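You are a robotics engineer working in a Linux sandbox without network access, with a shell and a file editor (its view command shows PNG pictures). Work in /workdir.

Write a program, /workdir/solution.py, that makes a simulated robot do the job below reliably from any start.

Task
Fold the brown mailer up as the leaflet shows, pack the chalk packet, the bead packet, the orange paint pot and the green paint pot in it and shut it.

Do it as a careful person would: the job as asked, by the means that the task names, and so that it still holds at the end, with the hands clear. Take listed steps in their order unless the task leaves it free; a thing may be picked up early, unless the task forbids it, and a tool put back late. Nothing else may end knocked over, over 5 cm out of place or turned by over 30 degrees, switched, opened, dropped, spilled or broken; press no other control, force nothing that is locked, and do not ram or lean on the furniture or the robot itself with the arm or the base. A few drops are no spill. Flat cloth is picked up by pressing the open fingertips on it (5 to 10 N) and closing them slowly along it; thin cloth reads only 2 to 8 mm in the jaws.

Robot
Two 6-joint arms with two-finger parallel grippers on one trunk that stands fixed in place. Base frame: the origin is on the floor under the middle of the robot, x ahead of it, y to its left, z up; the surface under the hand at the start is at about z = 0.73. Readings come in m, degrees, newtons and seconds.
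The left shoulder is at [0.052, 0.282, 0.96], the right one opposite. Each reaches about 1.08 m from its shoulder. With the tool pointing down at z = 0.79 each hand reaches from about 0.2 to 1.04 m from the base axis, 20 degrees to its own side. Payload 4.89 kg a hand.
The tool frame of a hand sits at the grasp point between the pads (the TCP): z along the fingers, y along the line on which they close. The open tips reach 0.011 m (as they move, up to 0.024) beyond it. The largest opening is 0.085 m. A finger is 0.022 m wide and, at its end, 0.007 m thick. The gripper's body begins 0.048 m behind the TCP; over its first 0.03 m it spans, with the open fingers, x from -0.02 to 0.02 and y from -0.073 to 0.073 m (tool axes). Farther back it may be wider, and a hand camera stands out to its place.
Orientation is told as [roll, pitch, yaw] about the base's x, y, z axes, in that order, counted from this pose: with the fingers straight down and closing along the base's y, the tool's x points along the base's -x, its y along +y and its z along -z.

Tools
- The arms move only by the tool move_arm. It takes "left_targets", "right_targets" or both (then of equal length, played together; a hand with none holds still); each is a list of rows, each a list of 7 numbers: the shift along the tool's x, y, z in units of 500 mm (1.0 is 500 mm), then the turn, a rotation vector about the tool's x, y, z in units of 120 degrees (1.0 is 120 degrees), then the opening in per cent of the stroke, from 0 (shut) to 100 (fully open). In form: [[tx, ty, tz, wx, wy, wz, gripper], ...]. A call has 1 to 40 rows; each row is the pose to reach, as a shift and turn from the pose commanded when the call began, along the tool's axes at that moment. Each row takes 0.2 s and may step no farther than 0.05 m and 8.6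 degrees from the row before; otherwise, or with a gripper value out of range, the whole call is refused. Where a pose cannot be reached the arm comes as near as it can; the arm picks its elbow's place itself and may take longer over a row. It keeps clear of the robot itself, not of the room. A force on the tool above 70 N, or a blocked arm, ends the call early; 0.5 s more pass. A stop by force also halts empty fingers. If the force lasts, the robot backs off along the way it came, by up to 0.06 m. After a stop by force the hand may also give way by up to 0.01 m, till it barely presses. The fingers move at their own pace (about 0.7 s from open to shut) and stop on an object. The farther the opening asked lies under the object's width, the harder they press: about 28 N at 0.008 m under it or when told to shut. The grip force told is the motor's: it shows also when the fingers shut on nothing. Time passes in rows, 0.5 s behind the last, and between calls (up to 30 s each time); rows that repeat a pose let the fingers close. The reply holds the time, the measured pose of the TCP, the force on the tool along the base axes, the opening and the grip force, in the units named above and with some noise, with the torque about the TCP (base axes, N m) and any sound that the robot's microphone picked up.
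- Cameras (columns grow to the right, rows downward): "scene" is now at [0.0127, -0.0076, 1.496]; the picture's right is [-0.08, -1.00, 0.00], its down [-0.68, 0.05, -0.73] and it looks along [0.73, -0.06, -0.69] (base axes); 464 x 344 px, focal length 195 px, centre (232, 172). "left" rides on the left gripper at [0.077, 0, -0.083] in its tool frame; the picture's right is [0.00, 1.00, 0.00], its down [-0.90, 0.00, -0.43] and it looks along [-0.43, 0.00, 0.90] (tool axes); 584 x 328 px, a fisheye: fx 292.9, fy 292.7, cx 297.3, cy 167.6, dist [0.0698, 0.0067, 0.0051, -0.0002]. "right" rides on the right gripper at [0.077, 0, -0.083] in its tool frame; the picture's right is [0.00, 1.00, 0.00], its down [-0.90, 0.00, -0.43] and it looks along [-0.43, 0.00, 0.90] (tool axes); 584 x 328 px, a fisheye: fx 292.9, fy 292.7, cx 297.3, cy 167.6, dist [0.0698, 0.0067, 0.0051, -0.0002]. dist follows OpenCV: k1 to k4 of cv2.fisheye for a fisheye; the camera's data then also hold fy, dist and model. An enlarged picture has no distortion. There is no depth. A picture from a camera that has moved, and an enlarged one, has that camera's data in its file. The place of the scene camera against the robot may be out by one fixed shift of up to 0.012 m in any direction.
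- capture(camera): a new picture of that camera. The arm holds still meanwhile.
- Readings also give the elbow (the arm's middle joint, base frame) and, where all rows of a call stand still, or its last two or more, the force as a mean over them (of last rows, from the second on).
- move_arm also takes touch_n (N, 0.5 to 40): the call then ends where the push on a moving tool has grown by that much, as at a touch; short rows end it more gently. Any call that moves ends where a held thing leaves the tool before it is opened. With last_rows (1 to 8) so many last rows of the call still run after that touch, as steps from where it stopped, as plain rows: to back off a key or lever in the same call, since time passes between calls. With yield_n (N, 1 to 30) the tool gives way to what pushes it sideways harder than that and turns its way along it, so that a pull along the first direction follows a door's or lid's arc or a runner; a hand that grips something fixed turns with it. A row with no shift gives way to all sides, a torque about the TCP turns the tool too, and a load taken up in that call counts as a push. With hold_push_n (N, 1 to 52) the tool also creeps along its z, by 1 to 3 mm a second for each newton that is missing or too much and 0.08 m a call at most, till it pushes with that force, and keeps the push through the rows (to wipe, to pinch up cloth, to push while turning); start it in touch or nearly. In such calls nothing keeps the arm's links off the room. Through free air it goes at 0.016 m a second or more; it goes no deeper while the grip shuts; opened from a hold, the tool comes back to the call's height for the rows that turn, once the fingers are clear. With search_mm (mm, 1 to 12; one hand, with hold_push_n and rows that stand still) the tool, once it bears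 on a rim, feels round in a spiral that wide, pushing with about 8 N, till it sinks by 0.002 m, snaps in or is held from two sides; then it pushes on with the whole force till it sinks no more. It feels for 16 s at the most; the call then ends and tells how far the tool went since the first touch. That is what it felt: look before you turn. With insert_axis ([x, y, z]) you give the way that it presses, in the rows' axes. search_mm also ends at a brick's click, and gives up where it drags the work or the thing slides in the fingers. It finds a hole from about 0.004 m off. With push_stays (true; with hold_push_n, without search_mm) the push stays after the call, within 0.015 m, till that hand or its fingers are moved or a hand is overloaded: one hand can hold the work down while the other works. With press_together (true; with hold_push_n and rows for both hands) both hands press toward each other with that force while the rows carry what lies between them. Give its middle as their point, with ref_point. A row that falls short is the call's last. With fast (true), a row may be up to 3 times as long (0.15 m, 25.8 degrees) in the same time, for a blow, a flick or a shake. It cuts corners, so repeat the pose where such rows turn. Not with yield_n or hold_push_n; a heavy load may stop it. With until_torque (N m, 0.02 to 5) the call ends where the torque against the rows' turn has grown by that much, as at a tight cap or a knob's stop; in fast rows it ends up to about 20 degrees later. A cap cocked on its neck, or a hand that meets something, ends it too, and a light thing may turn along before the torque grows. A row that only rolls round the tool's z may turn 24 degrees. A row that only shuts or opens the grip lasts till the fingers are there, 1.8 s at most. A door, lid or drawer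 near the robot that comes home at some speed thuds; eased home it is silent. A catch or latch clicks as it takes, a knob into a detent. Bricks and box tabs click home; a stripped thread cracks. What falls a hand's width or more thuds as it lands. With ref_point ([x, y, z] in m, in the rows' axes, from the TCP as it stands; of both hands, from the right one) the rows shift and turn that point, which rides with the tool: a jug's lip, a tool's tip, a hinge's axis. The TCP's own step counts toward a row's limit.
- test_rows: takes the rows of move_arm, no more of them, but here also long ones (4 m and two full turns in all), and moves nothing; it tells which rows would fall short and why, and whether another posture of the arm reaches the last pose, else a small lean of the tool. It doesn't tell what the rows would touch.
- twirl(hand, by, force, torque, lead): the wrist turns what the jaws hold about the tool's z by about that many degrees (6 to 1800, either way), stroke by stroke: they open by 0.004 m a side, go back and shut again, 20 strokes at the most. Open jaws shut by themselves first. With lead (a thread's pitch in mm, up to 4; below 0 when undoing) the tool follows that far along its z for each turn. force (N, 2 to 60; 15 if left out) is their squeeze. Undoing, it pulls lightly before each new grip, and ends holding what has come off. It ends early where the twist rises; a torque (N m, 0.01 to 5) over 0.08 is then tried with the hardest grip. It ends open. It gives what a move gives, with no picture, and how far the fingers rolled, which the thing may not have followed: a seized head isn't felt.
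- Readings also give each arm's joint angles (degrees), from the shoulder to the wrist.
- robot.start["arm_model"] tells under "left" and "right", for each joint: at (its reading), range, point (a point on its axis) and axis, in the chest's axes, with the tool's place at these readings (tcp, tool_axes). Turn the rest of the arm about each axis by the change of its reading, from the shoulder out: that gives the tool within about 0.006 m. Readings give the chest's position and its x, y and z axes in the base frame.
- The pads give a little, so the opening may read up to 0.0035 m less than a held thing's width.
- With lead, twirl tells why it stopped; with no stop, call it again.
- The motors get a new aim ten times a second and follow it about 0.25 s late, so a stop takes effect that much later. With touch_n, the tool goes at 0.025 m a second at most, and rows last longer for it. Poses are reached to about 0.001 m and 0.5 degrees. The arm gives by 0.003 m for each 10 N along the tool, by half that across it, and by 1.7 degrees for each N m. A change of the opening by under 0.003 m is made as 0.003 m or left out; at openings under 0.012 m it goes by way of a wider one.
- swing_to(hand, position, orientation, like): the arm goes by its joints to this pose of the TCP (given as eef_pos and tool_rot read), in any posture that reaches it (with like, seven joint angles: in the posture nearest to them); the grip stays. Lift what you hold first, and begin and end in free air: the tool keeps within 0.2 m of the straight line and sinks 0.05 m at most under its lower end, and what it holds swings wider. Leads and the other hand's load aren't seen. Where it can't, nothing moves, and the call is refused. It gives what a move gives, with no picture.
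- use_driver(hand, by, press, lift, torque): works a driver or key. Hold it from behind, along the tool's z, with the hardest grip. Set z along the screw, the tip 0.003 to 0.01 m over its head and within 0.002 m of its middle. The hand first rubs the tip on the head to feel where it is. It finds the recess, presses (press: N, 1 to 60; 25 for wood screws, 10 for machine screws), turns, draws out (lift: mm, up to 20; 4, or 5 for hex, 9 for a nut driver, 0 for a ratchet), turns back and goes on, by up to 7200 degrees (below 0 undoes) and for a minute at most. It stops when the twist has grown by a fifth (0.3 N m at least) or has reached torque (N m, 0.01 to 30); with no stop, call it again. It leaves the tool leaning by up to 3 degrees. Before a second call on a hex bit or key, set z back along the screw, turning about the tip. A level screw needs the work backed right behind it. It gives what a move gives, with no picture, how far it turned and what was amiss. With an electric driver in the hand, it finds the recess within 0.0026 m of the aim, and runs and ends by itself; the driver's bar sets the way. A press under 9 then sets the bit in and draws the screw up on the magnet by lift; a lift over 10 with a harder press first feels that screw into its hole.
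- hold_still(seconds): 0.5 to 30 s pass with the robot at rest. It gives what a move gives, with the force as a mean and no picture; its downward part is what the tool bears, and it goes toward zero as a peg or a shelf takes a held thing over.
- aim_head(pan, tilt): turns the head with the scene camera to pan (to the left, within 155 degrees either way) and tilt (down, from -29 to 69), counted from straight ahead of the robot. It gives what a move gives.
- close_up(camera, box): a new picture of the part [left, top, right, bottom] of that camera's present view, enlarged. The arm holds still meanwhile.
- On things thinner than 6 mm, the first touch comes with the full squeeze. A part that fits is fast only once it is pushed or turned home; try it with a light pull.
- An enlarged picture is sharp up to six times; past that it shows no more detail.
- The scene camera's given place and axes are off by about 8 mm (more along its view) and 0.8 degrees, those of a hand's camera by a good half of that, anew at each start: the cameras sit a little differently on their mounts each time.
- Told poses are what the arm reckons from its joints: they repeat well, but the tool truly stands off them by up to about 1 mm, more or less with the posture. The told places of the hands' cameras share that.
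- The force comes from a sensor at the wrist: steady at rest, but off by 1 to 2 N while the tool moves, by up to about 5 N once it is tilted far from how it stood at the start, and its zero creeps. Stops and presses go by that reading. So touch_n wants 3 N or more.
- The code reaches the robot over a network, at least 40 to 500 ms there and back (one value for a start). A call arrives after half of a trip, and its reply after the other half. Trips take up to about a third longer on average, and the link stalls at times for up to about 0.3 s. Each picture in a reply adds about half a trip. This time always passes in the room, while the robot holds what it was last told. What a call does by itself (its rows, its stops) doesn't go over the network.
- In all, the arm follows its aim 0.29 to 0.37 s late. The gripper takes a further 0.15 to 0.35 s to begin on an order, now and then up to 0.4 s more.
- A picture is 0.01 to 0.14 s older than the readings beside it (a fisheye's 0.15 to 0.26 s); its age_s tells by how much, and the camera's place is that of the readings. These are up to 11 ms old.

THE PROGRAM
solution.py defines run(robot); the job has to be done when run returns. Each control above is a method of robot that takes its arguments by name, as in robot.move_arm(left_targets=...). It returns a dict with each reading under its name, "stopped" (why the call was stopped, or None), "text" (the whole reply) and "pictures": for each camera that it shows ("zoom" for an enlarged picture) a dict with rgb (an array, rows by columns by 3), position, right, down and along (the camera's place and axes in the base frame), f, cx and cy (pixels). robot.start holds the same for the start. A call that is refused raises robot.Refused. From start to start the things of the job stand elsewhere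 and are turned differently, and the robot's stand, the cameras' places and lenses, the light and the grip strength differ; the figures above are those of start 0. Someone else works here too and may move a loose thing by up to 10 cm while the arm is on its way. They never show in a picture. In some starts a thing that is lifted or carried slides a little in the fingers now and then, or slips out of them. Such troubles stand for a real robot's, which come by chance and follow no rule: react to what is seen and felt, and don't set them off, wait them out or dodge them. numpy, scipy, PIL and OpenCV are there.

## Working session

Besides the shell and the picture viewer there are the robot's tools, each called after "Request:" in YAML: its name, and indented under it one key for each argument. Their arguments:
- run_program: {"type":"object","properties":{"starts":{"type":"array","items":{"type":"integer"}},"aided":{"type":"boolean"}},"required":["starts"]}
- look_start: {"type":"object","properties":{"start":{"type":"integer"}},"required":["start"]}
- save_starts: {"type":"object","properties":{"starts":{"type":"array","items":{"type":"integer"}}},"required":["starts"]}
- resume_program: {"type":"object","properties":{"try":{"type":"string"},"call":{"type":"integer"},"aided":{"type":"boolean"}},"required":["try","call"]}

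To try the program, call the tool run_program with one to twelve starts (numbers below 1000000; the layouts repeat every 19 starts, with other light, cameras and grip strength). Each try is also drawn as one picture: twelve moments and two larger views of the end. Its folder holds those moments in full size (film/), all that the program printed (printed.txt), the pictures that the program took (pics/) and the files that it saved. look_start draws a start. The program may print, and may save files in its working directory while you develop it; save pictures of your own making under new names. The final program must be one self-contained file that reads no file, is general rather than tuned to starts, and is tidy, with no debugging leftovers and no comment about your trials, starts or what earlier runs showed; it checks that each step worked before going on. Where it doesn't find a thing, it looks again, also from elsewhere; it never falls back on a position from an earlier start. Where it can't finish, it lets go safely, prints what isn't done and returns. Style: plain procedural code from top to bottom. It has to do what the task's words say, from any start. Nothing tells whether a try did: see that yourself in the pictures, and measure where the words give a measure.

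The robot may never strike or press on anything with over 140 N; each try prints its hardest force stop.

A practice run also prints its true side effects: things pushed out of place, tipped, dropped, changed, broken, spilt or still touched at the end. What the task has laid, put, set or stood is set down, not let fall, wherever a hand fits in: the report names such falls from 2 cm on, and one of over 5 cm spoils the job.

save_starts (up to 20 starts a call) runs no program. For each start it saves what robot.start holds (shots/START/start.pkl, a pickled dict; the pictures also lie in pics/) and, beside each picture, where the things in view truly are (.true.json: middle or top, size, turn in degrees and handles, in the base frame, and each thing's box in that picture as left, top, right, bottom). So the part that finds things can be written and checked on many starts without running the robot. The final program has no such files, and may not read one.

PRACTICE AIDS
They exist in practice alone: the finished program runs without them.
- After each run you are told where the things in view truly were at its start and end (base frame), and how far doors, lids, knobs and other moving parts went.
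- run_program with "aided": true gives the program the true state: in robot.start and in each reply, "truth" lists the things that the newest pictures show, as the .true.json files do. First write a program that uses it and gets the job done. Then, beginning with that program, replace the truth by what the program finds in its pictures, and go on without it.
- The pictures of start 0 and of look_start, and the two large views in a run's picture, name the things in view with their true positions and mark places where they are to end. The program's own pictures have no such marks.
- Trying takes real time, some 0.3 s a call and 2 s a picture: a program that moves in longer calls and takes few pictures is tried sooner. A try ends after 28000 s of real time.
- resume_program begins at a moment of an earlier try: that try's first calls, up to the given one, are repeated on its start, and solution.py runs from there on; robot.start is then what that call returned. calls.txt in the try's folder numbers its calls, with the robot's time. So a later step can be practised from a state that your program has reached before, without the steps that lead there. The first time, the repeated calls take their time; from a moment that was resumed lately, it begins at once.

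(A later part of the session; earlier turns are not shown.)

```bash
cd /workdir/dev; cat src/c_vision.py
```

```text
# ---------------------------------------------------------------- seeing

def as_view(camera, picture, mount_axes):
    """A picture with its camera's data; 'warm' tells card from table whatever the shading."""
    rgb = picture['rgb'].astype(np.float32)
    light = rgb.sum(2)
    return dict(camera=camera, rgb=rgb, light=light, warm=(rgb[..., 0] - rgb[..., 2]) / (light + 20),
                position=1000 * vec(*picture['position']), mount_axes=mount_axes,
                axes=np.column_stack([picture[k] for k in ('right', 'down', 'along')]),
                focal=vec(picture['f'], picture.get('fy', picture['f'])),
                centre=vec(picture['cx'], picture['cy']) - 0.5,
                dist=picture['dist'] if picture.get('model') == 'fisheye' else None)


def camera_pose(view, mounts=None):
    fix = vec(*[(mounts or S['mounts']).get((view['camera'], k), 0) for k in range(6)])
    M = view['mount_axes']
    return view['position'] + M @ fix[:3], turn(M @ fix[3:]) @ view['axes']


def project(view, points, mounts=None):
    position, axes = camera_pose(view, mounts)
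    d = (points - position) @ axes
    if view['dist'] is None:
        scale = 1 / np.maximum(d[..., 2], 1)
    else:
        r = np.hypot(d[..., 0], d[..., 1]) + 1e-9
        angle = np.minimum(np.arctan2(r, d[..., 2]), 1.5)
        scale = angle * np.polyval([*view['dist'][::-1], 1], angle ** 2) / r
    return view['centre'] + view['focal'] * d[..., :2] * scale[..., None]


def sample(image, pixels, outside=np.nan):
    pixels = pixels.astype(np.float32)
    return cv2.remap(image, pixels[..., 0], pixels[..., 1], cv2.INTER_LINEAR,
                     borderMode=cv2.BORDER_CONSTANT, borderValue=[outside] * 3)


def take(camera, centre=None, half=0):
    """A new picture; with centre, an enlarged one that shows half mm to each side of that point."""
    if centre is None:
        picture = call('capture', camera=camera)['pictures'][camera]
    else:
        whole = S['whole']
        u, v = project(whole, centre)
        size = whole['focal'][0] * half / ((centre - whole['position']) @ whole['axes'][:, 2])
        height, width = whole['light'].shape
        box = np.clip([u - size, v - 0.74 * size, u + size, v + 0.74 * size], 0, [width, height] * 2)
        picture = call('close_up', camera=camera, box=[int(b) for b in box])['pictures']['zoom']
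    return as_view(camera, picture, np.eye(3) if camera == 'scene' else measured(camera)[1])


def silhouette(rims, shape):
    mask = np.zeros(shape, np.uint8)
    for rim in rims:
        for ring in (rim[:, 0], rim.mean(1), rim[:, 1]):
            cv2.fillPoly(mask, [np.round(np.clip(ring, -4000, 4000) * 8).astype(np.int32)], 1, shift=3)
    return cv2.morphologyEx(mask, cv2.MORPH_CLOSE, np.ones((3, 3), np.uint8))


def match_edges(view, known, span):
    """Pair the model's silhouette with the steps from card to table within span pixels of it.

    Gives the rim points' indices, their normals and targets in the picture, and how many were sought.
    """
    rims = [project(view, rim, known) for rim in folded_rims(known)]
    mask = silhouette(rims, view['light'].shape)
    pairs = np.concatenate(rims)
    along = np.concatenate([np.roll(r[:, 1], -1, 0) - np.roll(r[:, 1], 1, 0) for r in rims])
    normals = along[:, ::-1] * [1, -1] / (np.linalg.norm(along, axis=1, keepdims=True) + 1e-9)
    normals, index = np.vstack([normals, -normals]), np.tile(np.arange(len(pairs)), 2)
    face = np.einsum('ijk,ik->ij', pairs[index], normals).argmax(1)
    points = pairs[index, face]

    def across(image, offsets):
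        return sample(image, points[:, None] + normals[:, None] * offsets[:, None])

    on_outline = across(mask.astype(np.float32), vec(2.2, 3.5, 5)).sum(1) < 0.2
    near = cv2.dilate(mask, np.ones((61, 61), np.uint8)) > 0
    if on_outline.sum() < 20 or not mask.any():
        return index[:0], normals[:0], points[:0], 1
    index, normals, points = (2 * index + face)[on_outline], normals[on_outline], points[on_outline]
    table_level, card_level = np.percentile(view['warm'][near & (mask == 0)], 25), \
        np.percentile(view['warm'][mask > 0], 70)
    table_light = np.median(view['light'][near & (mask == 0)])
    offsets = np.arange(-span - 4, span + 4.1)
    card = (across(view['warm'], offsets) - table_level) / max(card_level - table_level, 0.08)
    windows = np.lib.stride_tricks.sliding_window_view(np.nan_to_num(card, nan=0.5), 9, 1)
    lights = np.lib.stride_tricks.sliding_window_view(np.nan_to_num(across(view['light'], offsets)), 9, 1)
    inside, outside = windows[..., :2].mean(2), windows[..., 7:].mean(2)
    clear = (inside > 0.65) & (inside < 1.8) & (np.abs(outside) < 0.4) & \
        (lights[..., 6:].min(2) > 0.35 * table_light)
    step = np.clip(windows, 0, 1) @ vec(0, 1, 2, 2, 0, -2, -2, -1, 0) / 5
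    score = np.where(clear, step - 0.3 * np.abs(offsets[4:-4]) / span, 0)
    rows, best = np.arange(len(index)), score.argmax(1)
    found = score[rows, best] > 0.3
    inside, outside = inside[rows, best, None], outside[rows, best, None]
    share = (windows[rows, best, 2:7] - outside) / np.maximum(inside - outside, 0.2)
    shift = offsets[4:-4][best] + np.clip(share, 0, 1).sum(1) - 2.5
    return index[found], normals[found], (points + normals * shift[:, None])[found], len(index)


def fit_model(views, start, loose, spans=(16, 10, 6, 3, 3)):
    """Fit the values named in loose (each with its expected spread) to the outlines in the views.

    Gives the fitted values, their standard errors and the share of the outline that was matched.
    """
    names, spread = list(loose), vec(*loose.values())
    change = np.zeros(len(names))

    def values(change):
        return {**start, **{k: start.get(k, 0) + d for k, d in zip(names, change * spread)}}

    def misses(change):
        known = values(change)
        points = np.concatenate(folded_rims(known)).reshape(-1, 3)
        return np.concatenate([((project(view, points[index], known) - targets) * normals).sum(1)
                               for view, (index, normals, targets, _) in zip(views, matches)])

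    for span in spans:
        matches = [match_edges(view, values(change), span) for view in views]
        miss = misses(change)
        J = np.column_stack([(misses(change + 0.01 * e) - miss) / 0.01 for e in np.eye(len(names))])
        update = np.zeros(len(names))
        for scale in span * vec(0.8, 0.5, 0.3, 0.2, 0.2):
            weight = 0.25 / (1 + ((miss + J @ update) / scale) ** 2) ** 2
            normal = J.T @ (J * weight[:, None]) + np.eye(len(names))
            update = -np.linalg.solve(normal, J.T @ (weight * miss) + change)
        change = change + update
    errors = dict(zip(names, spread * np.sqrt(np.diag(np.linalg.inv(normal)))))
    return values(change), errors, (np.abs(misses(change)) < 1.3).sum() / sum(m[3] for m in matches)


CELL = 4.0
MAP_CORNER = vec(300, -700)
MAP_SHAPE = (250, 375)


def map_points(height=0.0):
    rows, cols = np.indices(MAP_SHAPE)
    return np.dstack([MAP_CORNER[0] + CELL * rows, MAP_CORNER[1] + CELL * cols,
                      np.full(MAP_SHAPE, TABLE + height)])


def from_above(view, key, height=0.0):
    return sample(view[key], project(view, map_points(height)))


def shadow_on_map(view, box):
    """The map's cells that the mailer hides from the camera."""
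    eye = camera_pose(view)[0]
    rims = [eye + (rim - eye) * (TABLE - eye[2]) / (rim[..., 2:] - eye[2]) for rim in folded_rims(box)]
    return silhouette([((rim[..., :2] - MAP_CORNER) / CELL)[..., ::-1] for rim in rims], MAP_SHAPE)


def search_mailer(view, yaws):
    """The rough place of the mailer: where its silhouette best covers card and has table round it."""
    warm = from_above(view, 'warm')
    table_level = np.nanpercentile(warm[70:190, 100:300], 30)
    card = np.nan_to_num(np.clip((warm - table_level - 0.08) / 0.04, -1, 1)).astype(np.float32)
    card[from_above(view, 'light') < 110] = 0
    best = (-np.inf, None)
    for yaw in yaws:
        box = {**S['box'], 'yaw': yaw}
        mask = shadow_on_map(view, box)
        band = cv2.dilate(mask, np.ones((13, 13), np.uint8)) - mask
        left, top, width, height = cv2.boundingRect(band)
        pattern = (mask / mask.sum() - band / band.sum())[top:top + height, left:left + width]
        _, score, _, (col, row) = cv2.minMaxLoc(cv2.matchTemplate(card, pattern.astype(np.float32), cv2.TM_CCORR))
        if score > best[0]:
            best = (score, {**box, 'x': box['x'] + CELL * (row - top), 'y': box['y'] + CELL * (col - left)})
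    return best[1]


def locate_mailer(views, loose):
    """Fit the mailer's place and the named folds to the views; gives it and the share of it that was seen."""
    fitted, _, share = fit_model(views, {**S['box'], **S['mounts']}, dict(x=10, y=10, yaw=3, **loose))
    return {key: value for key, value in fitted.items() if key not in S['mounts']}, share


def view_from_head():
    return take('scene', to_base((40, 0, 30)), 330)


def view_from_above(hand, point, distance, offset=0):
    """A picture of the point by that hand's camera; offset turns it from the shoulder's side."""
    toward = azimuth(S['shoulders'][hand] - point)
    R = attitude(toward + offset, 12, toward)
    pose = point - R @ vec(48 - 0.42 * distance, 0, distance), R, 0
    approach(**{hand: [overhead(S['pose'][hand], 170), pose]})
    return take(hand)


def look():
    """With the hands free, see where the mailer stands. Seek it ever more widely if it is not where it was."""
    before = S['box']
    box, share = locate_mailer([view_from_head()], S['loose'])
    for camera, spread in (('scene', 45), ('scene', 180), ('left', 180)):
        if share < 0.4:
            park('left', 'right')
            view = take('scene') if camera == 'scene' else view_from_above('left', to_base((40, 0, 0), before), 330)
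            S['box'] = search_mailer(view, before['yaw'] + np.arange(-spread, spread + 1, 5))
            park('left')
            box, share = locate_mailer([view_from_head() if camera == 'scene' else view], S['loose'])
    S['box'] = before if share < 0.4 else box
    check(share >= 0.4, 'the mailer is not to be seen')


def glance():
    """With the hands at work, make sure that the mailer is still about where it was."""
    before, (box, share) = S['box'], locate_mailer([view_from_head()], S['loose'])
    moved = np.hypot(box['x'] - before['x'], box['y'] - before['y']) + 2 * abs(box['yaw'] - before['yaw'])
    check(share >= 0.4 and moved < 30, 'the mailer is no longer where it was')
    S['box'] = box


def map_table():
    """Find the table's front edge, and for each cell of the map the distance to the nearest other thing."""
    view = take('scene')
    rgb, hidden = from_above(view, 'rgb'), cv2.dilate(shadow_on_map(view, S['box']), np.ones((9, 9), np.uint8))
    beside = (cv2.dilate(hidden, np.ones((25, 25), np.uint8)) > hidden) & (map_points()[..., 0] > S['box']['x'])
    ratio = np.log((np.nan_to_num(rgb) + 5) / (np.nanmedian(rgb[beside], 0) + 5))
    bare = (np.ptp(ratio, axis=2) < 0.2) & (ratio.mean(2) > -0.6) & (ratio.mean(2) < 0.3)
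    labels = cv2.connectedComponents(cv2.morphologyEx(bare.astype(np.uint8), cv2.MORPH_OPEN, np.ones((3, 3))))[1]
    table = np.isin(labels, np.flatnonzero(np.bincount(labels[beside & (labels > 0)]) > 50))
    cols = np.array([c for c in range(70, 310) if table[:, c].any() and not hidden[table[:, c].argmax() - 2, c]])
    front = map_points()[table.argmax(0)[cols], cols]
    slope, offset = theilslopes(front[:, 0], front[:, 1], method='joint')[:2]
    S['edge'] = (slope, offset)
    things = ~bare & (hidden == 0) & (from_edge(map_points()) > 20)
    things = cv2.morphologyEx(things.astype(np.uint8), cv2.MORPH_OPEN, np.ones((3, 3)))
    S['clearance'] = CELL * cv2.distanceTransform(1 - things, cv2.DIST_L2, 5)


def from_edge(points):
    return points[..., 0] - np.polyval(S['edge'], points[..., 1])


def clearance(points):
    cells = np.clip(np.round((points[..., :2] - MAP_CORNER) / CELL).astype(int), 0, vec(*MAP_SHAPE).astype(int) - 1)
    return S['clearance'][cells[..., 0], cells[..., 1]]


def survey():
    """Find the flat blank, and correct the three cameras' mounts by looking at it from several sides."""
    park('left', 'right')
    call('aim_head', pan=7 + 6 * S['attempt'] * (-1) ** S['attempt'], tilt=45)
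    S['mounts'], S['whole'] = {}, take('scene')
    S['box'] = search_mailer(S['whole'], range(-135, 225, 5))
    centre = to_base((80, 0, 0))
    views = []
    for hand, offsets in (('right', (-50, 50)), ('left', (-70, 0, 70))):
        views += [view_from_above(hand, centre, 300, offset) for offset in offsets]
        park(hand)
    views.append(take('scene', centre, 330))
    rough = locate_mailer(views[-1:], {})[0]
    S['box'] = search_mailer(views[3], rough['yaw'] + vec(-3, 0, 3))
    S['box'] = locate_mailer(views[:-1], {})[0]
    loose = {(camera, k): (12 if k < 3 else 1) if camera == 'scene' else (4 if k < 3 else 0.5)
             for camera in ('scene', 'left', 'right') for k in range(6)}
    start = {**S['box'], ('scene', 0): S['box']['x'] - rough['x'], ('scene', 1): S['box']['y'] - rough['y']}
    fitted = fit_model(views, start, dict(x=10, y=10, yaw=3) | loose, (12, 8, 5, 3, 3))[0]
    S['box'], S['mounts'] = {key: fitted[key] for key in S['box']}, {key: fitted[key] for key in loose}
    for view in views:
        check(fit_model([view], fitted, dict(x=0.1), (3,))[2] > 0.3, 'the pictures of the blank do not agree')
    map_table()


def goods_corners(size, x, y, yaw, foot):
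    """The lower and the upper corners of a thing whose underside lies foot over the table."""
    across, length, height = size
    ring = [vec(u * length, v * across, 0) / 2 for u in (-1, 1) for v in (-1, 1)] if length else \
        [across / 2 * heading(angle) for angle in range(0, 360, 15)]
    return np.array([ring, ring + vec(0, 0, height)]) @ turn([0, 0, yaw]).T + vec(x, y, TABLE + foot)


def colour_patches(view, name):
    """The patches of that thing's colour over the table: their outlines and about where they lie."""
    hue, spread, saturation, brightness = GOODS[name]['colour']
    hsv = cv2.cvtColor(cv2.GaussianBlur(view['rgb'], (0, 0), 0.7) / 255, cv2.COLOR_RGB2HSV)
    mask = (np.abs(wrap(hsv[..., 0] - hue)) < spread) & (hsv[..., 1] > saturation) & (hsv[..., 2] > brightness)
    mask = cv2.morphologyEx(mask.astype(np.uint8), cv2.MORPH_CLOSE, np.ones((5, 5)))
    points = map_points(22).reshape(-1, 3)
    pixels = project(view, points)
    patches = []
    for contour in cv2.findContours(mask, cv2.RETR_EXTERNAL, cv2.CHAIN_APPROX_NONE)[0]:
        hull = cv2.convexHull(contour)
        moments = cv2.moments(hull)
        if moments['m00'] > 60:
            middle = vec(moments['m10'], moments['m01']) / moments['m00']
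            point = points[np.linalg.norm(pixels - middle, axis=1).argmin()]
            if from_edge(point) > 0:
                patches.append((hull[:, 0].astype(float), point))
    return patches


def in_mailer(seen):
    return (np.abs(to_box(seen['foot'])[:2]) < (59, 88)).all()


def locate_goods(view, name):
    """Where the view shows that thing: its underside's middle, its length's yaw, its size, and the misfit.

    Its top must show whole; its sides may be too dark to show. It may lie on its side or on another thing.
    In the mailer it may be partly hidden, and then the misfit is large.
    """
    directions = np.array([cos_sin(angle) for angle in range(0, 360, 15)]).T
    flat, on_side = GOODS[name]['sizes']
    sightings = []
    for hull, point in colour_patches(view, name):
        extent = (hull @ directions).max(0)
        breadth = (extent + np.roll(extent, 12)).min()
        for size, foot, doubt in ((flat, 3, 0), (flat, 25, 0.015), (on_side, 2, 0.02)):
            def misses(values):
                corners = project(view, goods_corners(size, *values, foot)) @ directions
                return np.append(np.clip(extent, corners[1].max(0), corners.max((0, 1))) - extent,
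                                 0.1 * (corners.max((0, 1)) - extent))

            for yaw in (1, 60, 120) if size[1] else (1,):
                fit = least_squares(misses, [point[0], point[1], yaw], loss='soft_l1', max_nfev=20)
                miss = np.sqrt(np.mean(fit.fun[:24] ** 2)) / breadth + doubt
                seen = dict(foot=vec(*fit.x[:2], TABLE + foot), yaw=fit.x[2], size=size, miss=miss)
                if miss < 0.09 or in_mailer(seen):
                    sightings.append(seen)
    return min(sightings, key=lambda seen: seen['miss'], default=None)
```

```bash
cd /workdir/dev; cat src/d_plan.py
```

```text
# ---------------------------------------------------------------- the hands' poses at the mailer

def at_edge(edge, out, camera, depth, height):
    """The open hand with one finger's pad depth inside the edge of a flat flap that points to out."""
    R = attitude(camera, 3, out)
    return tip(vec(*edge, height) - depth * heading(out), R, 85, np.sign(R[:, 1] @ heading(out)))


def holding_front(y, camera, opening=0, box=None):
    return tip((-59, y, 38), attitude(camera), opening, box=box)


def on_wall(end, angle, gap=0):
    """A finger on the outer face of the front or back wall, folded by angle."""
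    c, s = cos_sin(angle)
    R, y = (attitude(0, 40, 0), 0) if end == BACK else (attitude(90, 25, 180), 35)
    return against(vec(end * 58.5, y, CARD / 2) + 51 * vec(end * c, 0, s), vec(end * s, 0, -c), R, gap)


def on_ear(side, end, angle, gap=0):
    """A finger on the outer face of an ear of the front or back wall, folded by angle."""
    c, s = cos_sin(angle)
    mirror, normal = vec(1, side, 1), vec(end * c, s, 0)
    if end == BACK:
        camera = np.interp(angle, [0, 60, 135], [80, 90, 130])
        radius, lean = 42, 38 * heading(camera)
    else:
        camera = np.interp(angle, [0, 154], [290, 186])
        radius, lean = 35, vec(-10, 28, 0) + 15 * normal
    return against(mirror * (vec(end * 59, 87, 12) + radius * vec(-end * s, c, 0)), mirror * normal,
                   leaning(side * camera, mirror * lean), gap)


def forking(side, y, z, lean, opening, x=0, tilt=0):
    """The open hand astride a side wall, with its inner finger's end at x, y, z."""
    return tip((x, side * y, z), leaning(180, (-tilt, side * lean)), opening, -side)


def clasping(side, opening, z=22):
    return tip((-24, side * 88, z), attitude(180, 18, 180), opening)


def on_wall_top(side, z):
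    return tip((20, side * 95, z), attitude(180, 43, -88 * side))


def lid_axes(angle):
    """Along the lid from its hinge, and the normal of its inner face."""
    c, s = cos_sin(angle)
    return vec(-s, 0, c), vec(-c, 0, -s)


def holding_tuck(lid, tuck, opening=0):
    along = lid_axes(lid + tuck)[0]
    R = np.column_stack([(0, 1, 0), np.cross(-along, (0, 1, 0)), -along])
    return tip(LID_HINGE + LID * lid_axes(lid)[0] + 32 * along, R, opening)


def holding_wing(side, lid, wing, opening=0, tilt=0):
    """tilt brings the hand forward out of the wing's plane, which spares reach."""
    along, inward = lid_axes(lid)
    c, s = cos_sin(wing)
    out = vec(0, side * c, 0) + s * inward
    c, s = cos_sin(24)
    x, z = c * out - s * along, -c * along - s * out
    R = turn([0, -tilt, 0]) @ np.column_stack([x, np.cross(z, x), z])
    return tip(LID_HINGE + 74 * along + (0, side * 80, 0) + 37 * out, R, opening)


def on_lid(lid, gap=0):
    along, inward = lid_axes(lid)
    return against(LID_HINGE + 58 * along + (0, 10, 0), -inward, attitude(180, 20, 90), gap)


def on_tuck(lid, tuck, radius, gap=0):
    along, inward = lid_axes(lid + tuck)
    return against(LID_HINGE + LID * lid_axes(lid)[0] + radius * along, -inward, attitude(270, 55, 180), gap)


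def on_floor(q, R):
    return tip((*q, 0), R)


def front_pin(hand, y):
    """The better of two ways for the other hand to hold the floor while this one lifts the front wall at y.

    Gives its margin of reach and of room between the arms, and the way.
    """
    ways = []
    for side in (1, -1):
        pinning = (30, y + 30 * side), attitude(90 * side, 30, 90 * side)
        apart = SIDE[hand] * (to_base((-100, y, 0)) - wrist(on_floor(*pinning)))[1]
        ways.append((min(ease(OTHER[hand], on_floor(*pinning)), apart - 70), pinning))
    return max(ways, key=lambda way: way[0])


def floor_pin(side):
    return (0, 15 * side), attitude(90 * side, 25, 90 * side)


# ---------------------------------------------------------------- where to work

def needs(stage):
    """What a stage needs: the mailer's yaw, each hand's farthest poses, the points that must lie on
    the table and, besides the mailer itself, those that must be clear of other things."""
    if stage == 'walls':
        poses = dict(left=[tip((25, 35, 0), attitude(0, 40, 0)), at_edge((297.5, 0), 0, 90, -9, 80),
                           tip((240, 0, 42), attitude(0, 50, 0)), on_wall(BACK, 178)],
                     right=[on_wall(FRONT, 175), tip((-10, 0, 0), attitude(180, 15, 180))])
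        return 90, poses, [(-60, 105), (297, 40)], [(-130, 90), (-130, -90), (-130, 0), (320, 0)]
    if stage == 'lid':
        poses = {hand: [backed(holding_wing(side, -30, 0, 42, 20), 45)] for side, hand in HAND.items()}
        poses['left'] += [tip((124, 0, 270), attitude(90)), on_lid(46)]
        poses['right'] += [tip((31, 0, 110), attitude(180, 12, 180))]
        return 0, poses, [(-70, 90), (-70, -90)], [(80, -190), (0, -150), (80, 190), (220, 0)]
    side = SIDE[stage]
    poses = {stage: [at_edge((0, side * 226), 90 * side, 180, 0, 0), forking(side, 53, 48, 10, 41), clasping(side, 9),
                     forking(side, 58, 99, 50, 55)],
             OTHER[stage]: [on_floor(*floor_pin(-side)), on_wall_top(side, 70)]}
    for s, hand in HAND.items() if stage == 'right' else ():
        poses[hand] += [on_ear(s, end, angle, gap) for end in (BACK, FRONT) for angle, gap in ((0, 50), (154, 0))]
        poses[hand].append(on_floor(*floor_pin(s)))
    return 0, poses, [(-68, 90), (-68, -90), (-30, side * 240)], [(0, side * 252), (220, 0)]


def outline(extra=()):
    """Points of the mailer's outline, and extra ones, in its own frame."""
    points = np.concatenate(folded_rims({**S['box'], 'x': 0, 'y': 0, 'yaw': 0}))[::3, 0] * (1, 1, 0)
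    return np.vstack([points, *[(x, y, 0) for x, y in extra]])


def fitness(stage, places, yaw):
    """For each place (x, y), the least of the stage's margins in mm."""
    _, poses, borne, extra = needs(stage)
    R, origins = turn([0, 0, yaw]), np.column_stack([places, np.full(len(places), TABLE)])
    margins = [spare_reach(hand, origins + R @ to_box(wrist(pose)), R @ frame()[0].T @ pose[1][:, 2])
               for hand in poses for pose in poses[hand]]
    margins += [from_edge(origins + R @ vec(*q, 0)) for q in borne]
    margins.append(clearance(origins[:, None] + outline(extra) @ R.T).min(1))
    return np.minimum(np.min(margins, 0), 35)


def best_place(stage):
    box = S['box']
    places = np.mgrid[450:950:10, -150:450:10].reshape(2, -1).T
    best = (-np.inf,)
    for turned in (0, -6, 6, -12, 12):
        yaw = wrap(needs(stage)[0] + turned, box['yaw'])
        margins = fitness(stage, places, yaw)
        merit = margins - 0.3 * abs(turned) - 0.02 * np.linalg.norm(places - (box['x'], box['y']), axis=1)
        x, y = places[merit.argmax()]
        best = max(best, (merit.max(), margins[merit.argmax()], x, y, yaw))
    return vec(*best[2:]), best[1]


def route(goal):
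    """Places (x, y, yaw) on a way to the goal that keeps the mailer off the other things."""
    here, points = vec(*[S['box'][key] for key in ('x', 'y', 'yaw')]), outline()
    best = (np.inf, None)
    for dx, dy, share in np.mgrid[-60:61:30, -30:151:30, 0:1.1:0.5].reshape(3, -1).T:
        via = here + (dx, dy, share * (goal[2] - here[2]))
        way = np.vstack([np.linspace(here, via, 7)[1:], np.linspace(via, goal, 7)[1:]])
        margins = [min(clearance(vec(x, y, 0) + points @ turn([0, 0, yaw]).T).min(), from_edge(vec(x, y)) - 30)
                   for x, y, yaw in way]
        cost = (np.maximum(30 - vec(*margins), 0) ** 2).sum() + np.hypot(dx, dy) + np.hypot(*(goal - via)[:2])
        if cost < best[0]:
            best = (cost, way)
    return [dict(x=x, y=y, yaw=yaw) for x, y, yaw in best[1]]


def front_grip_merit(hand, y, camera, way):
    """How many places of the way that grip on the front wall reaches, and with what margin."""
    margins = np.minimum.accumulate([ease(hand, holding_front(y, camera, 0, box)) for box in [S['box'], *way]])
    if S['box']['front'] < 70:
        lifting = ease(hand, at_edge((-124.3, y), 180, camera, -9, 0))
        margins = np.minimum(margins, min(lifting, front_pin(hand, y)[0]))
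    count = max((margins[1:] > 0).sum(), 1)
    return count, margins[count]


# ---------------------------------------------------------------- taking hold of flaps, carrying the mailer

def scoop(hand, edge, out, radius, camera, pinning, probe=(-9, 0), newtons=9):
    """Catch the edge of a flat flap with a finger's pad, swing the flap up and grip it upright.

    The other hand holds the floor down. probe says where the finger feels for the table's level, and
    how high the surface is there. Each swing leaves the edge a little higher on the pad; the fingers
    close once it no longer bears on the finger's end.
    """
    def at(depth, height):
        return at_edge(edge, out, camera, depth, height)

    def closing(inside, height, opening):
        return tip(vec(*edge, height) - (radius + 1 + inside) * heading(out), attitude(camera), opening)

    approach(**{hand: [overhead(S['pose'][hand], 220), overhead(at(probe[0], 0), 220), at(probe[0], 130)]})
    glance()
    approach(**{hand: [at(probe[0], 90), at(probe[0], probe[1] + 9)]})
    check(move(touch=4, **{hand: at(probe[0], probe[1] - 5)}), 'no table under the finger')
    level = tip_height(hand) - probe[1]
    check(abs(level) < 2.5, 'the finger is not on the table')
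    move(**{hand: [at(probe[0], 70), at(-9, 70)]})
    glance()
    pin(OTHER[hand], *pinning, 26)
    depth = 4.0
    for attempt in range(3):
        low = level - 1 - 0.5 * attempt
        for top in (16, 66, 66):
            move(80, **{hand: [at(-9, tip_height(hand)), at(-9, level + 2)]})
            move(15, hold=0.4, **{hand: [at(-9, low), at(depth, low)]})
            for _ in range(2):
                change = np.clip(depth + (newtons - force(hand) @ heading(out)) / 2.4, 2, 7) - depth
                if abs(change) > 0.6:
                    depth += change
                    move(15, hold=0.4, **{hand: at(depth, low)})
            move(40, hold=0.2, **{hand: [at(depth + radius * (1 - c), low + (radius - 3) * s)
                                         for c, s in map(cos_sin, np.linspace(0, top, top // 5 + 1))]})
            if top > 16 and force(hand)[2] < 3:
                break
        move(18, hold=0.8, **{hand: [closing(*step) for step in ((15, 46, 85), (15, 44, 64), (11, 42, 42),
                                                                 (4, 40, 20), (0, 38, 8.5), (0, 38, 0))]})
        if 1.5 < width(hand) < 6:
            return
        move(60, hold=0.6, **{hand: [closing(0, 50, 30), closing(0, 75, 85)]})
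    check(False, 'the flap could not be caught')


def grip_front(hand, y, camera):
    if S['box']['front'] < 70:
        S['loose']['front'] = 8
        scoop(hand, (-124.3, y), 180, 64.5, camera, front_pin(hand, y)[1], probe=(75, CARD))
        S['box']['front'] = max(S['box']['front'], 50)
        unpin()
        park(OTHER[hand])
    else:
        ready = holding_front(y, camera, 44)
        approach(**{hand: [overhead(S['pose'][hand], 250), overhead(ready, 250), overhead(ready, 130)]})
        move(120, **{hand: ready})
        set_opening(hand, 0, 1.2)
        check(1.5 < width(hand) < 6, 'the front wall is not in the fingers')


def release_front(hand):
    """A wall that is only half raised springs back against the finger, and so shifts the mailer."""
    pose, upright = S['pose'][hand], S['box']['front'] > 70
    free = opened(pose, 44) if upright else opened(shifted(pose, frame()[0] @ (-16, 0, 0)), 68)
    move(50, hold=0.8, **{hand: [opened(pose, 8.5), free]})
    move(**{hand: overhead(free, 130)})
    park(hand)
    if not upright:
        S['box']['x'], S['box']['y'] = to_base((18, 0, 0))[:2]


def make_room(stage):
    """Carry the mailer by its front wall to where both hands can do the stage's work."""
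    for _ in range(5):
        box, (goal, best) = S['box'], best_place(stage)
        margin = fitness(stage, [(box['x'], box['y'])], box['yaw'])[0]
        if box['front'] > 35 and abs(wrap(box['yaw'] - needs(stage)[0])) < 16 and margin >= min(best - 6, 12):
            return
        if box['front'] < 70:
            goal[:2] -= 18 * heading(goal[2])[:2]
        way = route(goal)
        grips = {(hand, y, camera): front_grip_merit(hand, y, camera, way)
                 for hand in SIDE for y in (-35, 35) for camera in (90, -90)}
        hand, y, camera = max(grips, key=grips.get)
        way = way[:grips[hand, y, camera][0]]
        unpin()
        park('left', 'right')
        grip_front(hand, y, camera)
        poses = [holding_front(y, camera, 0, place) for place in way]
        lifted = [shifted(pose, vec(0, 0, 2)) for pose in [S['pose'][hand], *poses]]
        move(90, 28, hold=0.4, resumes=0, **{hand: lifted + poses[-1:]})
        S['box'].update(way[-1])
        release_front(hand)
        look()
    check(False, 'the mailer could not be brought to a place to work on it')
```

```bash
cd /workdir/dev; cat src/e_steps.py
```

```text
# ---------------------------------------------------------------- folding

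def fold_front():
    """The card springs back, so the wall is folded far past upright."""
    make_room('walls')
    pin('left', (25, 35), attitude(0, 40, 0), 24)
    start = on_wall(FRONT, 38, 22)
    approach(right=[overhead(start, 200), backed(start, 90), start])
    move(70, right=[on_wall(FRONT, angle) for angle in np.linspace(38, 125, 9)])
    move(20, hold=4, right=[on_wall(FRONT, angle) for angle in np.linspace(135, 174, 5)])
    check(force('right')[2] > 3, 'the front wall was not under the finger')
    back_off = [on_wall(FRONT, angle) for angle in np.linspace(174, 70, 10)]
    move(90, right=back_off + [backed(on_wall(FRONT, 70, 10), 100)])
    S['box'].update({'front': 90, 'left front ear': -35, 'right front ear': -35})
    S['loose'].update({'front': 3, 'left front ear': 8, 'right front ear': 8})
    unpin()


def raise_back():
    """Swing the back wall up by the tuck flap, far enough for a finger to get under it."""
    def holding(angle):
        c, s = cos_sin(angle)
        return tip((59 + 174.5 * c, 0, 38 + 174.5 * s), attitude(90))

    make_room('walls')
    scoop('left', (297.5, 0), 0, 60.5, 90, ((-10, 0), attitude(180, 15, 180)))
    move(100, hold=1, left=[holding(angle) for angle in range(10, 101, 5)])
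    check(width('left') > 1.5, 'the tuck flap slipped out of the fingers')
    move(100, left=[holding(angle) for angle in range(95, 54, -10)])
    set_opening('left', 60, 0.6)
    move(150, left=shifted(S['pose']['left'], frame()[0] @ (20, 0, 60)))
    S['box'].update(back=40, lid=2, tuck=9)
    S['loose'].update(back=8, lid=8)


def fold_back():
    make_room('walls')
    pin('right', (-10, 0), attitude(180, 15, 180), 22)
    R = attitude(0, 50, 0)
    approach(left=[overhead(S['pose']['left'], 250), tip((290, 0, 240), attitude(90)),
                   tip((290, 0, 120), attitude(45, 25, 0)), tip((250, 0, 42), R)])
    move(200, left=tip((120, 0, 38), R))
    move(70, left=[on_wall(BACK, angle) for angle in np.linspace(50, 125, 8)])
    move(20, hold=0.4, left=[on_wall(BACK, angle) for angle in (135, 149)])
    check(np.linalg.norm(force('left')) > 2, 'the back wall was not under the finger')
    S['pinned'] = None
    move(80, right=[shifted((*measured('right'), 0), vec(0, 0, 8)), tip((-25, 0, 70), attitude(180, 25, 180)),
                    tip((-45, 0, 82), attitude(180, 35, 180))])
    move(150, right=[tip((x, 0, z), attitude(180, 42, 180)) for x, z in ((-105, 85), (-105, 20), (-95, 10))])
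    move(30, right=tip((-70, 0, 10), attitude(180, 42, 180)))
    move(20, hold=5, left=[shifted(on_wall(BACK, angle), frame()[0] @ (-7, 0, 0)) for angle in (152, 164, 176)])
    move(80, left=[on_wall(BACK, angle) for angle in np.linspace(174, 75, 10)] + [tip((200, 0, 50), R)])
    move(left=[tip((270, 0, 60), R), tip((300, 0, 230), attitude(45, 20, 0))], right=backed(S['pose']['right'], 100))
    park('left', 'right')
    S['box'].update({'back': 90, 'lid': -23, 'tuck': 4, 'left back ear': -30, 'right back ear': -30})
    S['loose'].update({'back': 4, 'lid': 6, 'left back ear': 10, 'right back ear': 10})
    look()


def fold_ear(side, end):
    hand, name = HAND[side], f"{HAND[side]} {'back' if end == BACK else 'front'} ear"
    make_room('right')
    pin(OTHER[hand], *floor_pin(-side), 16)
    start = on_ear(side, end, 0, 45)
    approach(**{hand: [overhead(S['pose'][hand], 160), overhead(backed(start, 110), 160), backed(start, 110), start]})
    move(60, hold=4, **{hand: [on_ear(side, end, angle) for angle in np.linspace(0, 150, 11)]})
    move(100, **{hand: [on_ear(side, end, angle) for angle in np.linspace(150, 75, 6)] +
                 [on_ear(side, end, 75, 15), backed(on_ear(side, end, 75, 15), 110)]})
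    S['box'][name], S['loose'][name] = 85, 6


def raise_side(side):
    """Swing a side wall up by its inner flap, so that it stays half raised."""
    def holding(angle):
        c, s = cos_sin(angle)
        return tip((0, side * (90.7 + 71 * c), height + 70 * s), attitude(180))

    hand = HAND[side]
    make_room(hand)
    if S['pinned'] and S['pinned'][0] == hand:
        unpin()
    scoop(hand, (0, side * 226), 90 * side, 64.5, 180, floor_pin(-side), newtons=11)
    press(hand, 20)
    height = tip_height(hand)
    move(60, hold=0.8, **{hand: [holding(angle) for angle in np.linspace(10, 88, 9)]})
    check(width(hand) > 1.5, 'the side wall slipped out of the fingers')
    move(80, **{hand: [holding(angle) for angle in (80, 70, 60, 55)]})
    set_opening(hand, 51, 0.6)
    move(150, **{hand: shifted(S['pose'][hand], frame()[0] @ (0, side * 20, 60))})
    S['box'].update({hand + ' outer': 40, hand + ' top': 9, hand + ' inner': 21})


def roll_side(side):
    """Go astride the half raised wall and turn its inner flap over and down into the mailer."""
    hand = HAND[side]
    pin(OTHER[hand], *floor_pin(-side), 24)
    approach(**{hand: [overhead(S['pose'][hand], 170), forking(side, 235, 150, 25, 51),
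                       forking(side, 215, 75, 50, 55)]})
    way = [(185, 75, 50, 55), (150, 95, 50, 55), (115, 107, 50, 55), (85, 108, 50, 55), (58, 99, 50, 55),
           (48, 72.5, 30, 52), (53, 48, 10, 41, -8, 6), (68, 32, 0, 25, -18, 13), (80, 23, 0, 15, -24, 18)]
    move(60, hold=0.4, **{hand: [forking(side, *step) for step in way]})
    move(40, hold=1.2, **{hand: clasping(side, 6)})
    S['box'].update({hand + ' outer': 90, hand + ' top': 80, hand + ' inner': 100,
                     hand + ' front ear': 90, hand + ' back ear': 90})
    for end in ('front', 'back'):
        S['loose'].pop(f'{hand} {end} ear', None)
    check(7.5 < width(hand) < 13, 'the side wall is not doubled over')


def latch_side(side):
    """One hand keeps the double wall together; the other presses on its top till both tabs click home."""
    hand, other = HAND[side], HAND[-side]
    if not 7.5 < width(hand) < 13:
        above = clasping(side, 44, 100)
        approach(**{hand: [overhead(S['pose'][hand], 250), overhead(above, 250), above]})
        move(100, **{hand: clasping(side, 44)})
        set_opening(hand, 6, 1.2)
    unpin()
    approach(150, **{other: [shifted(on_wall_top(side, 115), frame()[0] @ (0, -105 * side, 0)),
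                             on_wall_top(side, 90), on_wall_top(side, 78)]})
    clicks = S['clicks']
    for newtons in (30, 34, 38, 42):
        press(other, newtons)
        for opening in (9.4, 6, 9.4):
            if S['clicks'] < clicks + 2:
                move(hold=1.6, **{hand: clasping(side, opening)})
        if S['clicks'] >= clicks + 2:
            break
    move(60, **{other: [on_wall_top(side, 90), shifted(on_wall_top(side, 115), frame()[0] @ (0, -125 * side, 0))]})
    set_opening(hand, 30)
    move(**{hand: backed(S['pose'][hand], 100)})
    park(hand, other)
    check(S['clicks'] >= clicks + 2, 'the tabs of the side wall did not click home')
    look()


# ---------------------------------------------------------------- packing

def find_goods(name):
    """Look for one of the goods with the scene camera, and then from above with the right hand's."""
    spots = [vec(np.polyval(S['edge'], y) + 210, y, TABLE) for y in (-230, 30, 280)]
    park('right')
    for spot in spots:
        seen = locate_goods(take('scene', spot, 280), name)
        if seen and seen['miss'] < 0.035:
            return seen
    sightings = []
    for spot in [to_base((12, -60, 0)), *spots]:
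        seen = locate_goods(view_from_above('right', spot, 290), name)
        if seen and seen['miss'] < 0.045:
            return seen
        sightings += [seen] if seen else []
    check(sightings, f'the {name} is not to be seen')
    return min(sightings, key=lambda seen: seen['miss'])


def gripping(foot, yaw, size, opening):
    """The hand on a thing whose underside's middle is at foot and whose length points to yaw."""
    R = attitude(yaw + 180, 12, yaw + 180)
    return foot + (0, 0, size[2] / 2) - R[:, 2] * tip_length(size[0]), R, opening


def grip_for(seen):
    outward = S['box']['yaw'] if in_mailer(seen) else azimuth(seen['foot'] - S['shoulders']['right'])
    yaw = outward + (wrap(2 * (seen['yaw'] - outward)) / 2 if seen['size'][1] else 0)
    return gripping(seen['foot'], yaw, seen['size'], seen['size'][0] + (16 if in_mailer(seen) else 24))


def holds_goods():
    return S['carried'] is not None and abs(width('right') - S['carried']['size'][0]) < 4


def pick(name, seen):
    for _ in range(3):
        above = backed(grip_for(seen), 100)
        approach(right=[overhead(S['pose']['right'], 140), overhead(above, 140), above])
        before, seen = seen, locate_goods(take('right'), name)
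        check(seen, f'the {name} is no longer where it was seen')
        if np.linalg.norm((seen['foot'] - before['foot'])[:2]) < 15:
            break
    grip = grip_for(seen)
    move(150, right=[backed(grip, 80), backed(grip, 30)])
    if move(touch=6, right=grip):
        move(30, right=backed(S['pose']['right'], 4))
    set_opening('right', seen['size'][0] - 8, 1.2)
    S['carried'] = {**seen, 'pose': S['pose']['right']}
    check(holds_goods(), f'the {name} is not in the fingers')


def put_in(name):
    """A pot is set down in its place. A packet is set down near the middle and slid to its side."""
    size, (x, y) = S['carried']['size'], GOODS[name]['place']
    side = np.sign(y)

    def carrying(x, y, height):
        return gripping(to_base((x, y, height)), S['box']['yaw'], size, size[0] - 8)

    height = 95 if in_mailer(S['carried']) else 55
    approach(150, right=[shifted(S['pose']['right'], (0, 0, height)), carrying(0, -230, height)])
    check(holds_goods(), f'the {name} slipped out of the fingers')
    glance()
    approach(150, right=[carrying(x - 8, -160, 95), carrying(x - 8, 18 * side, 95), carrying(x - 4, 18 * side, 35)])
    check(holds_goods(), f'the {name} slipped out of the fingers')
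    move(touch=4, right=carrying(x, 18 * side, CARD - 2.5))
    set_opening('right', size[0] + 6, 0.8)
    S['carried'] = None
    move(50, right=backed(S['pose']['right'], 35))
    if side:
        R = attitude(180, 12, 180)
        approach(70, right=[opened(S['pose']['right'], 0), tip((x - 4, -18 * side, 40), R)])
        if not move(touch=4, right=tip((x, -18 * side, 9), R)):
            move(40, hold=0.2, right=[tip((x, y - side * (size[0] / 2 + 10), 9), R), tip((x, 10 * side, 12), R)])
    move(150, right=backed(S['pose']['right'], 90))


def make_room_round(seen):
    """If the open fingers would meet a wall, bear on the thing's top and draw it clear. Tells whether it did."""
    x, y, _ = to_box(seen['foot'])
    if in_mailer(seen) and (abs(y) > 14 or x < -20):
        start, end = np.clip((x, y), (-28, -48), (40, 48)), (np.clip(x, -5, 34), 0)
        if y < 25:
            pin('left', (-10, 79), attitude(90, 40, 90), 18, WALL + 5)
    elif not in_mailer(seen) and abs(x) < 110 and abs(y) < 160:
        start, end = (x, np.sign(y) * max(abs(y), 123) if abs(y) > 92 else y), (x, np.sign(y) * 185)
    else:
        return False
    R = attitude(180, 12, 180)
    approach(right=[overhead(S['pose']['right'], 170), tip((*start, 150), R), tip((*start, 58), R)])
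    if move(touch=3, right=tip((*start, 14), R)):
        if S['pinned']:
            press('left', 18)
        press('right', 5)
        move(30, hold=0.2, right=shifted(S['pose']['right'], to_base((*end, 0)) - to_base((*start, 0))))
    move(150, right=backed(S['pose']['right'], 110))
    unpin()
    park('left', 'right')
    look()
    return True


def pack(name):
    """A thing that has fallen into the mailer is taken out and set down properly, if that can be done."""
    make_room('lid')
    seen = find_goods(name)
    if in_mailer(seen) and (S['attempt'] >= ATTEMPTS - 2 or S['attempt'] and seen['miss'] > 0.09):
        return
    if make_room_round(seen):
        seen = find_goods(name)
    pick(name, seen)
    put_in(name)
    seen = locate_goods(view_from_above('right', to_base((12, 0, 0)), 200, -30), name)
    check(seen and in_mailer(seen), f'the {name} is not in the mailer')
    off = np.abs(to_box(seen['foot'])[:2] - GOODS[name]['place'])
    check((off < (12, 25)).all(), f'the {name} does not lie in its place')


# ---------------------------------------------------------------- shutting

def crease_tuck():
    park('right')
    look()
    make_room('lid')
    approach(left=tip((124, 0, 275), attitude(90), 68))
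    move(100, left=tip((124, 0, 205), attitude(90), 68))
    move(40, hold=1.2, left=[holding_tuck(-25, 25, 25), holding_tuck(-25, 25)])
    check(1.5 < width('left') < 6, 'the tuck flap is not in the fingers')
    move(60, 30, hold=3, left=[holding_tuck(-25 - (angle - 25) / 15, angle) for angle in np.linspace(25, 100, 10)])
    move(60, 30, left=[holding_tuck(-20 - (angle - 55) / 4.5, angle) for angle in np.linspace(100, 55, 5)])
    set_opening('left', 34, 0.8)
    move(left=backed(S['pose']['left'], 80))
    S['box']['tuck'], S['loose']['tuck'] = 50, 6
    park('left')
    look()


def fold_wings():
    """Both hands fold the wings in and, holding them, lower the lid till they are within the side walls."""
    def both(*angles):
        return {hand: holding_wing(side, *angles) for side, hand in HAND.items()}

    lid = S['box']['lid'] + S['box']['back'] - 90
    ready = both(lid, 0, 42, -10 - lid)
    approach(**{hand: [tip((0, side * 170, 290), attitude(90 * side), 42), backed(ready[hand], 45)]
                for side, hand in HAND.items()})
    move(80, **ready)
    move(16, hold=1, **both(-10, 0))
    check(all(1.5 < width(hand) < 6 for hand in SIDE), 'the wings are not in the fingers')
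    way = [(-10, wing) for wing in range(15, 91, 15)] + [(lid, 92) for lid in range(-8, 47, 9)]
    move(50, 28, hold=0.4, **{hand: [both(*angles)[hand] for angles in way] for hand in SIDE})
    check(all(width(hand) > 1.5 for hand in SIDE), 'a wing slipped out of the fingers')
    set_opening('left', 15, 0.8)
    free = backed(S['pose']['left'], 40)
    move(100, left=free)
    approach(200, left=[opened(shifted(free, frame()[0] @ (0, 70, 30)), 0), tip((30, 130, 170), attitude(180, 20, 90)),
                        on_lid(46, 40), on_lid(46, 6)])
    move(30, left=on_lid(46))
    set_opening('right', 15, 1.2)
    free = backed(S['pose']['right'], 40)
    move(100, right=free)
    move(150, right=opened(shifted(free, frame()[0] @ (-50, -30, 20)), 0))
    S['box'].update({'lid': 46, 'left wing': 88, 'right wing': 88})


def shut_lid():
    """The right hand bends the tuck flap in behind the front wall while the left one lowers the lid."""
    if np.linalg.norm(S['pose']['left'][0] - on_lid(46)[0]) > 30:
        approach(left=[tip((30, 130, 250), attitude(180, 20, 90)), on_lid(30, 40), on_lid(30, 6)])
    move(40, left=[on_lid(46), on_lid(51)])
    approach(150, right=[tip((-130, -70, 175), attitude(225, 55, 180)), on_tuck(50, 50, 45, 45),
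                         on_tuck(50, 50, 45, 10)])
    move(40, hold=0.4, right=[on_tuck(50, angle, 45) for angle in np.linspace(50, 124, 10)])
    for lid, tuck, radius in ((56, 124, 42), (62, 123, 37), (68, 120, 30), (74, 114, 22)):
        move(30, hold=0.4, left=on_lid(lid), right=on_tuck(lid, tuck, radius))
        check(force('left')[2] < 14, 'the tuck flap has caught on the front wall')
    move(80, right=on_tuck(74, 114, 22, 40))
    for lid in range(80, 106, 4):
        move(30, hold=0.4, left=on_lid(lid))
        if force('left')[2] > 12:
            break
    height = tip_height('left')
    move(100, left=on_lid(90, 80))
    check(height < WALL + 4.5, 'the lid does not go down')
    park('right')
    S['box'].update(lid=90, tuck=90)
    approach(left=tip((-10, 135, 215), attitude(90, 35, 90)))
    box, share = locate_mailer([take('left')], dict(lid=8))
    park('left')
    check(share > 0.5 and box['lid'] > 82, 'the lid does not stay shut')


# ---------------------------------------------------------------- the job

def let_go():
    """Put down what is held, open the fingers and take both hands away."""
    for hand in SIDE:
        adopt_measured(hand)
    if holds_goods():
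        origin = S['carried']['pose']
        move(150, right=[overhead(S['pose']['right'], 130), overhead(origin, 130), backed(origin, 25)])
        move(touch=4, right=backed(origin, -2))
    S['carried'] = S['pinned'] = None
    for hand in SIDE:
        if width(hand) > 1.5:
            set_opening(hand, min(width(hand) + 25, 85))
    move(100, **{hand: backed(S['pose'][hand], 100 * (tip_height(hand) < 250)) for hand in SIDE})
    park('left', 'right')


STEPS = [
    ('find the blank', survey),
    ('raise the front wall', make_room, 'walls'),
    ('fold the front wall', fold_front),
    ('raise the back wall', raise_back),
    ('fold the back wall', fold_back),
    ('fold the right back ear in', fold_ear, RIGHT, BACK),
    ('fold the right front ear in', fold_ear, RIGHT, FRONT),
    ('fold the left back ear in', fold_ear, LEFT, BACK),
    ('fold the left front ear in', fold_ear, LEFT, FRONT),
    ('raise the right side wall', raise_side, RIGHT),
    ('turn the right side wall over', roll_side, RIGHT),
    ('latch the right side wall', latch_side, RIGHT),
    ('raise the left side wall', raise_side, LEFT),
    ('turn the left side wall over', roll_side, LEFT),
    ('latch the left side wall', latch_side, LEFT),
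    ('pack the chalk packet', pack, 'chalk packet'),
    ('pack the bead packet', pack, 'bead packet'),
    ('pack the orange paint pot', pack, 'orange paint pot'),
    ('pack the green paint pot', pack, 'green paint pot'),
    ('crease the tuck flap', crease_tuck),
    ('fold the wings in', fold_wings),
    ('shut the lid', shut_lid)]


def begin(robot):
    S.update(robot=robot, reply=robot.start, clicks=0, pinned=None, carried=None, mounts={}, loose={},
             box=dict(x=750, y=150, yaw=0, front=0), zero={hand: vec(0, 0, 0) for hand in SIDE})
    S['pose'] = {hand: (*measured(hand), width(hand)) for hand in SIDE}
    S['shoulders'] = {hand: 1000 * (vec(*robot.start['arm_model'][hand]['point'][0]) + robot.start['chest position'])
                      for hand in SIDE}


def succeeds(name, step, *arguments):
    try:
        step(*arguments)
    except Failed as failure:
        print(f'{name}: {failure}')
        return False
    return True


def run(robot):
    begin(robot)
    for number, (name, step, *arguments) in enumerate(STEPS):
        for attempt in range(ATTEMPTS):
            S['attempt'] = attempt
            ready = attempt == 0 or step is survey or succeeds('look again', look)
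            if ready and succeeds(name, step, *arguments):
                break
            succeeds('let go', let_go)
        else:
            print('Not done:', ', '.join(name for name, *_ in STEPS[number:]))
            return
    print('The mailer is folded, packed and shut.')
```

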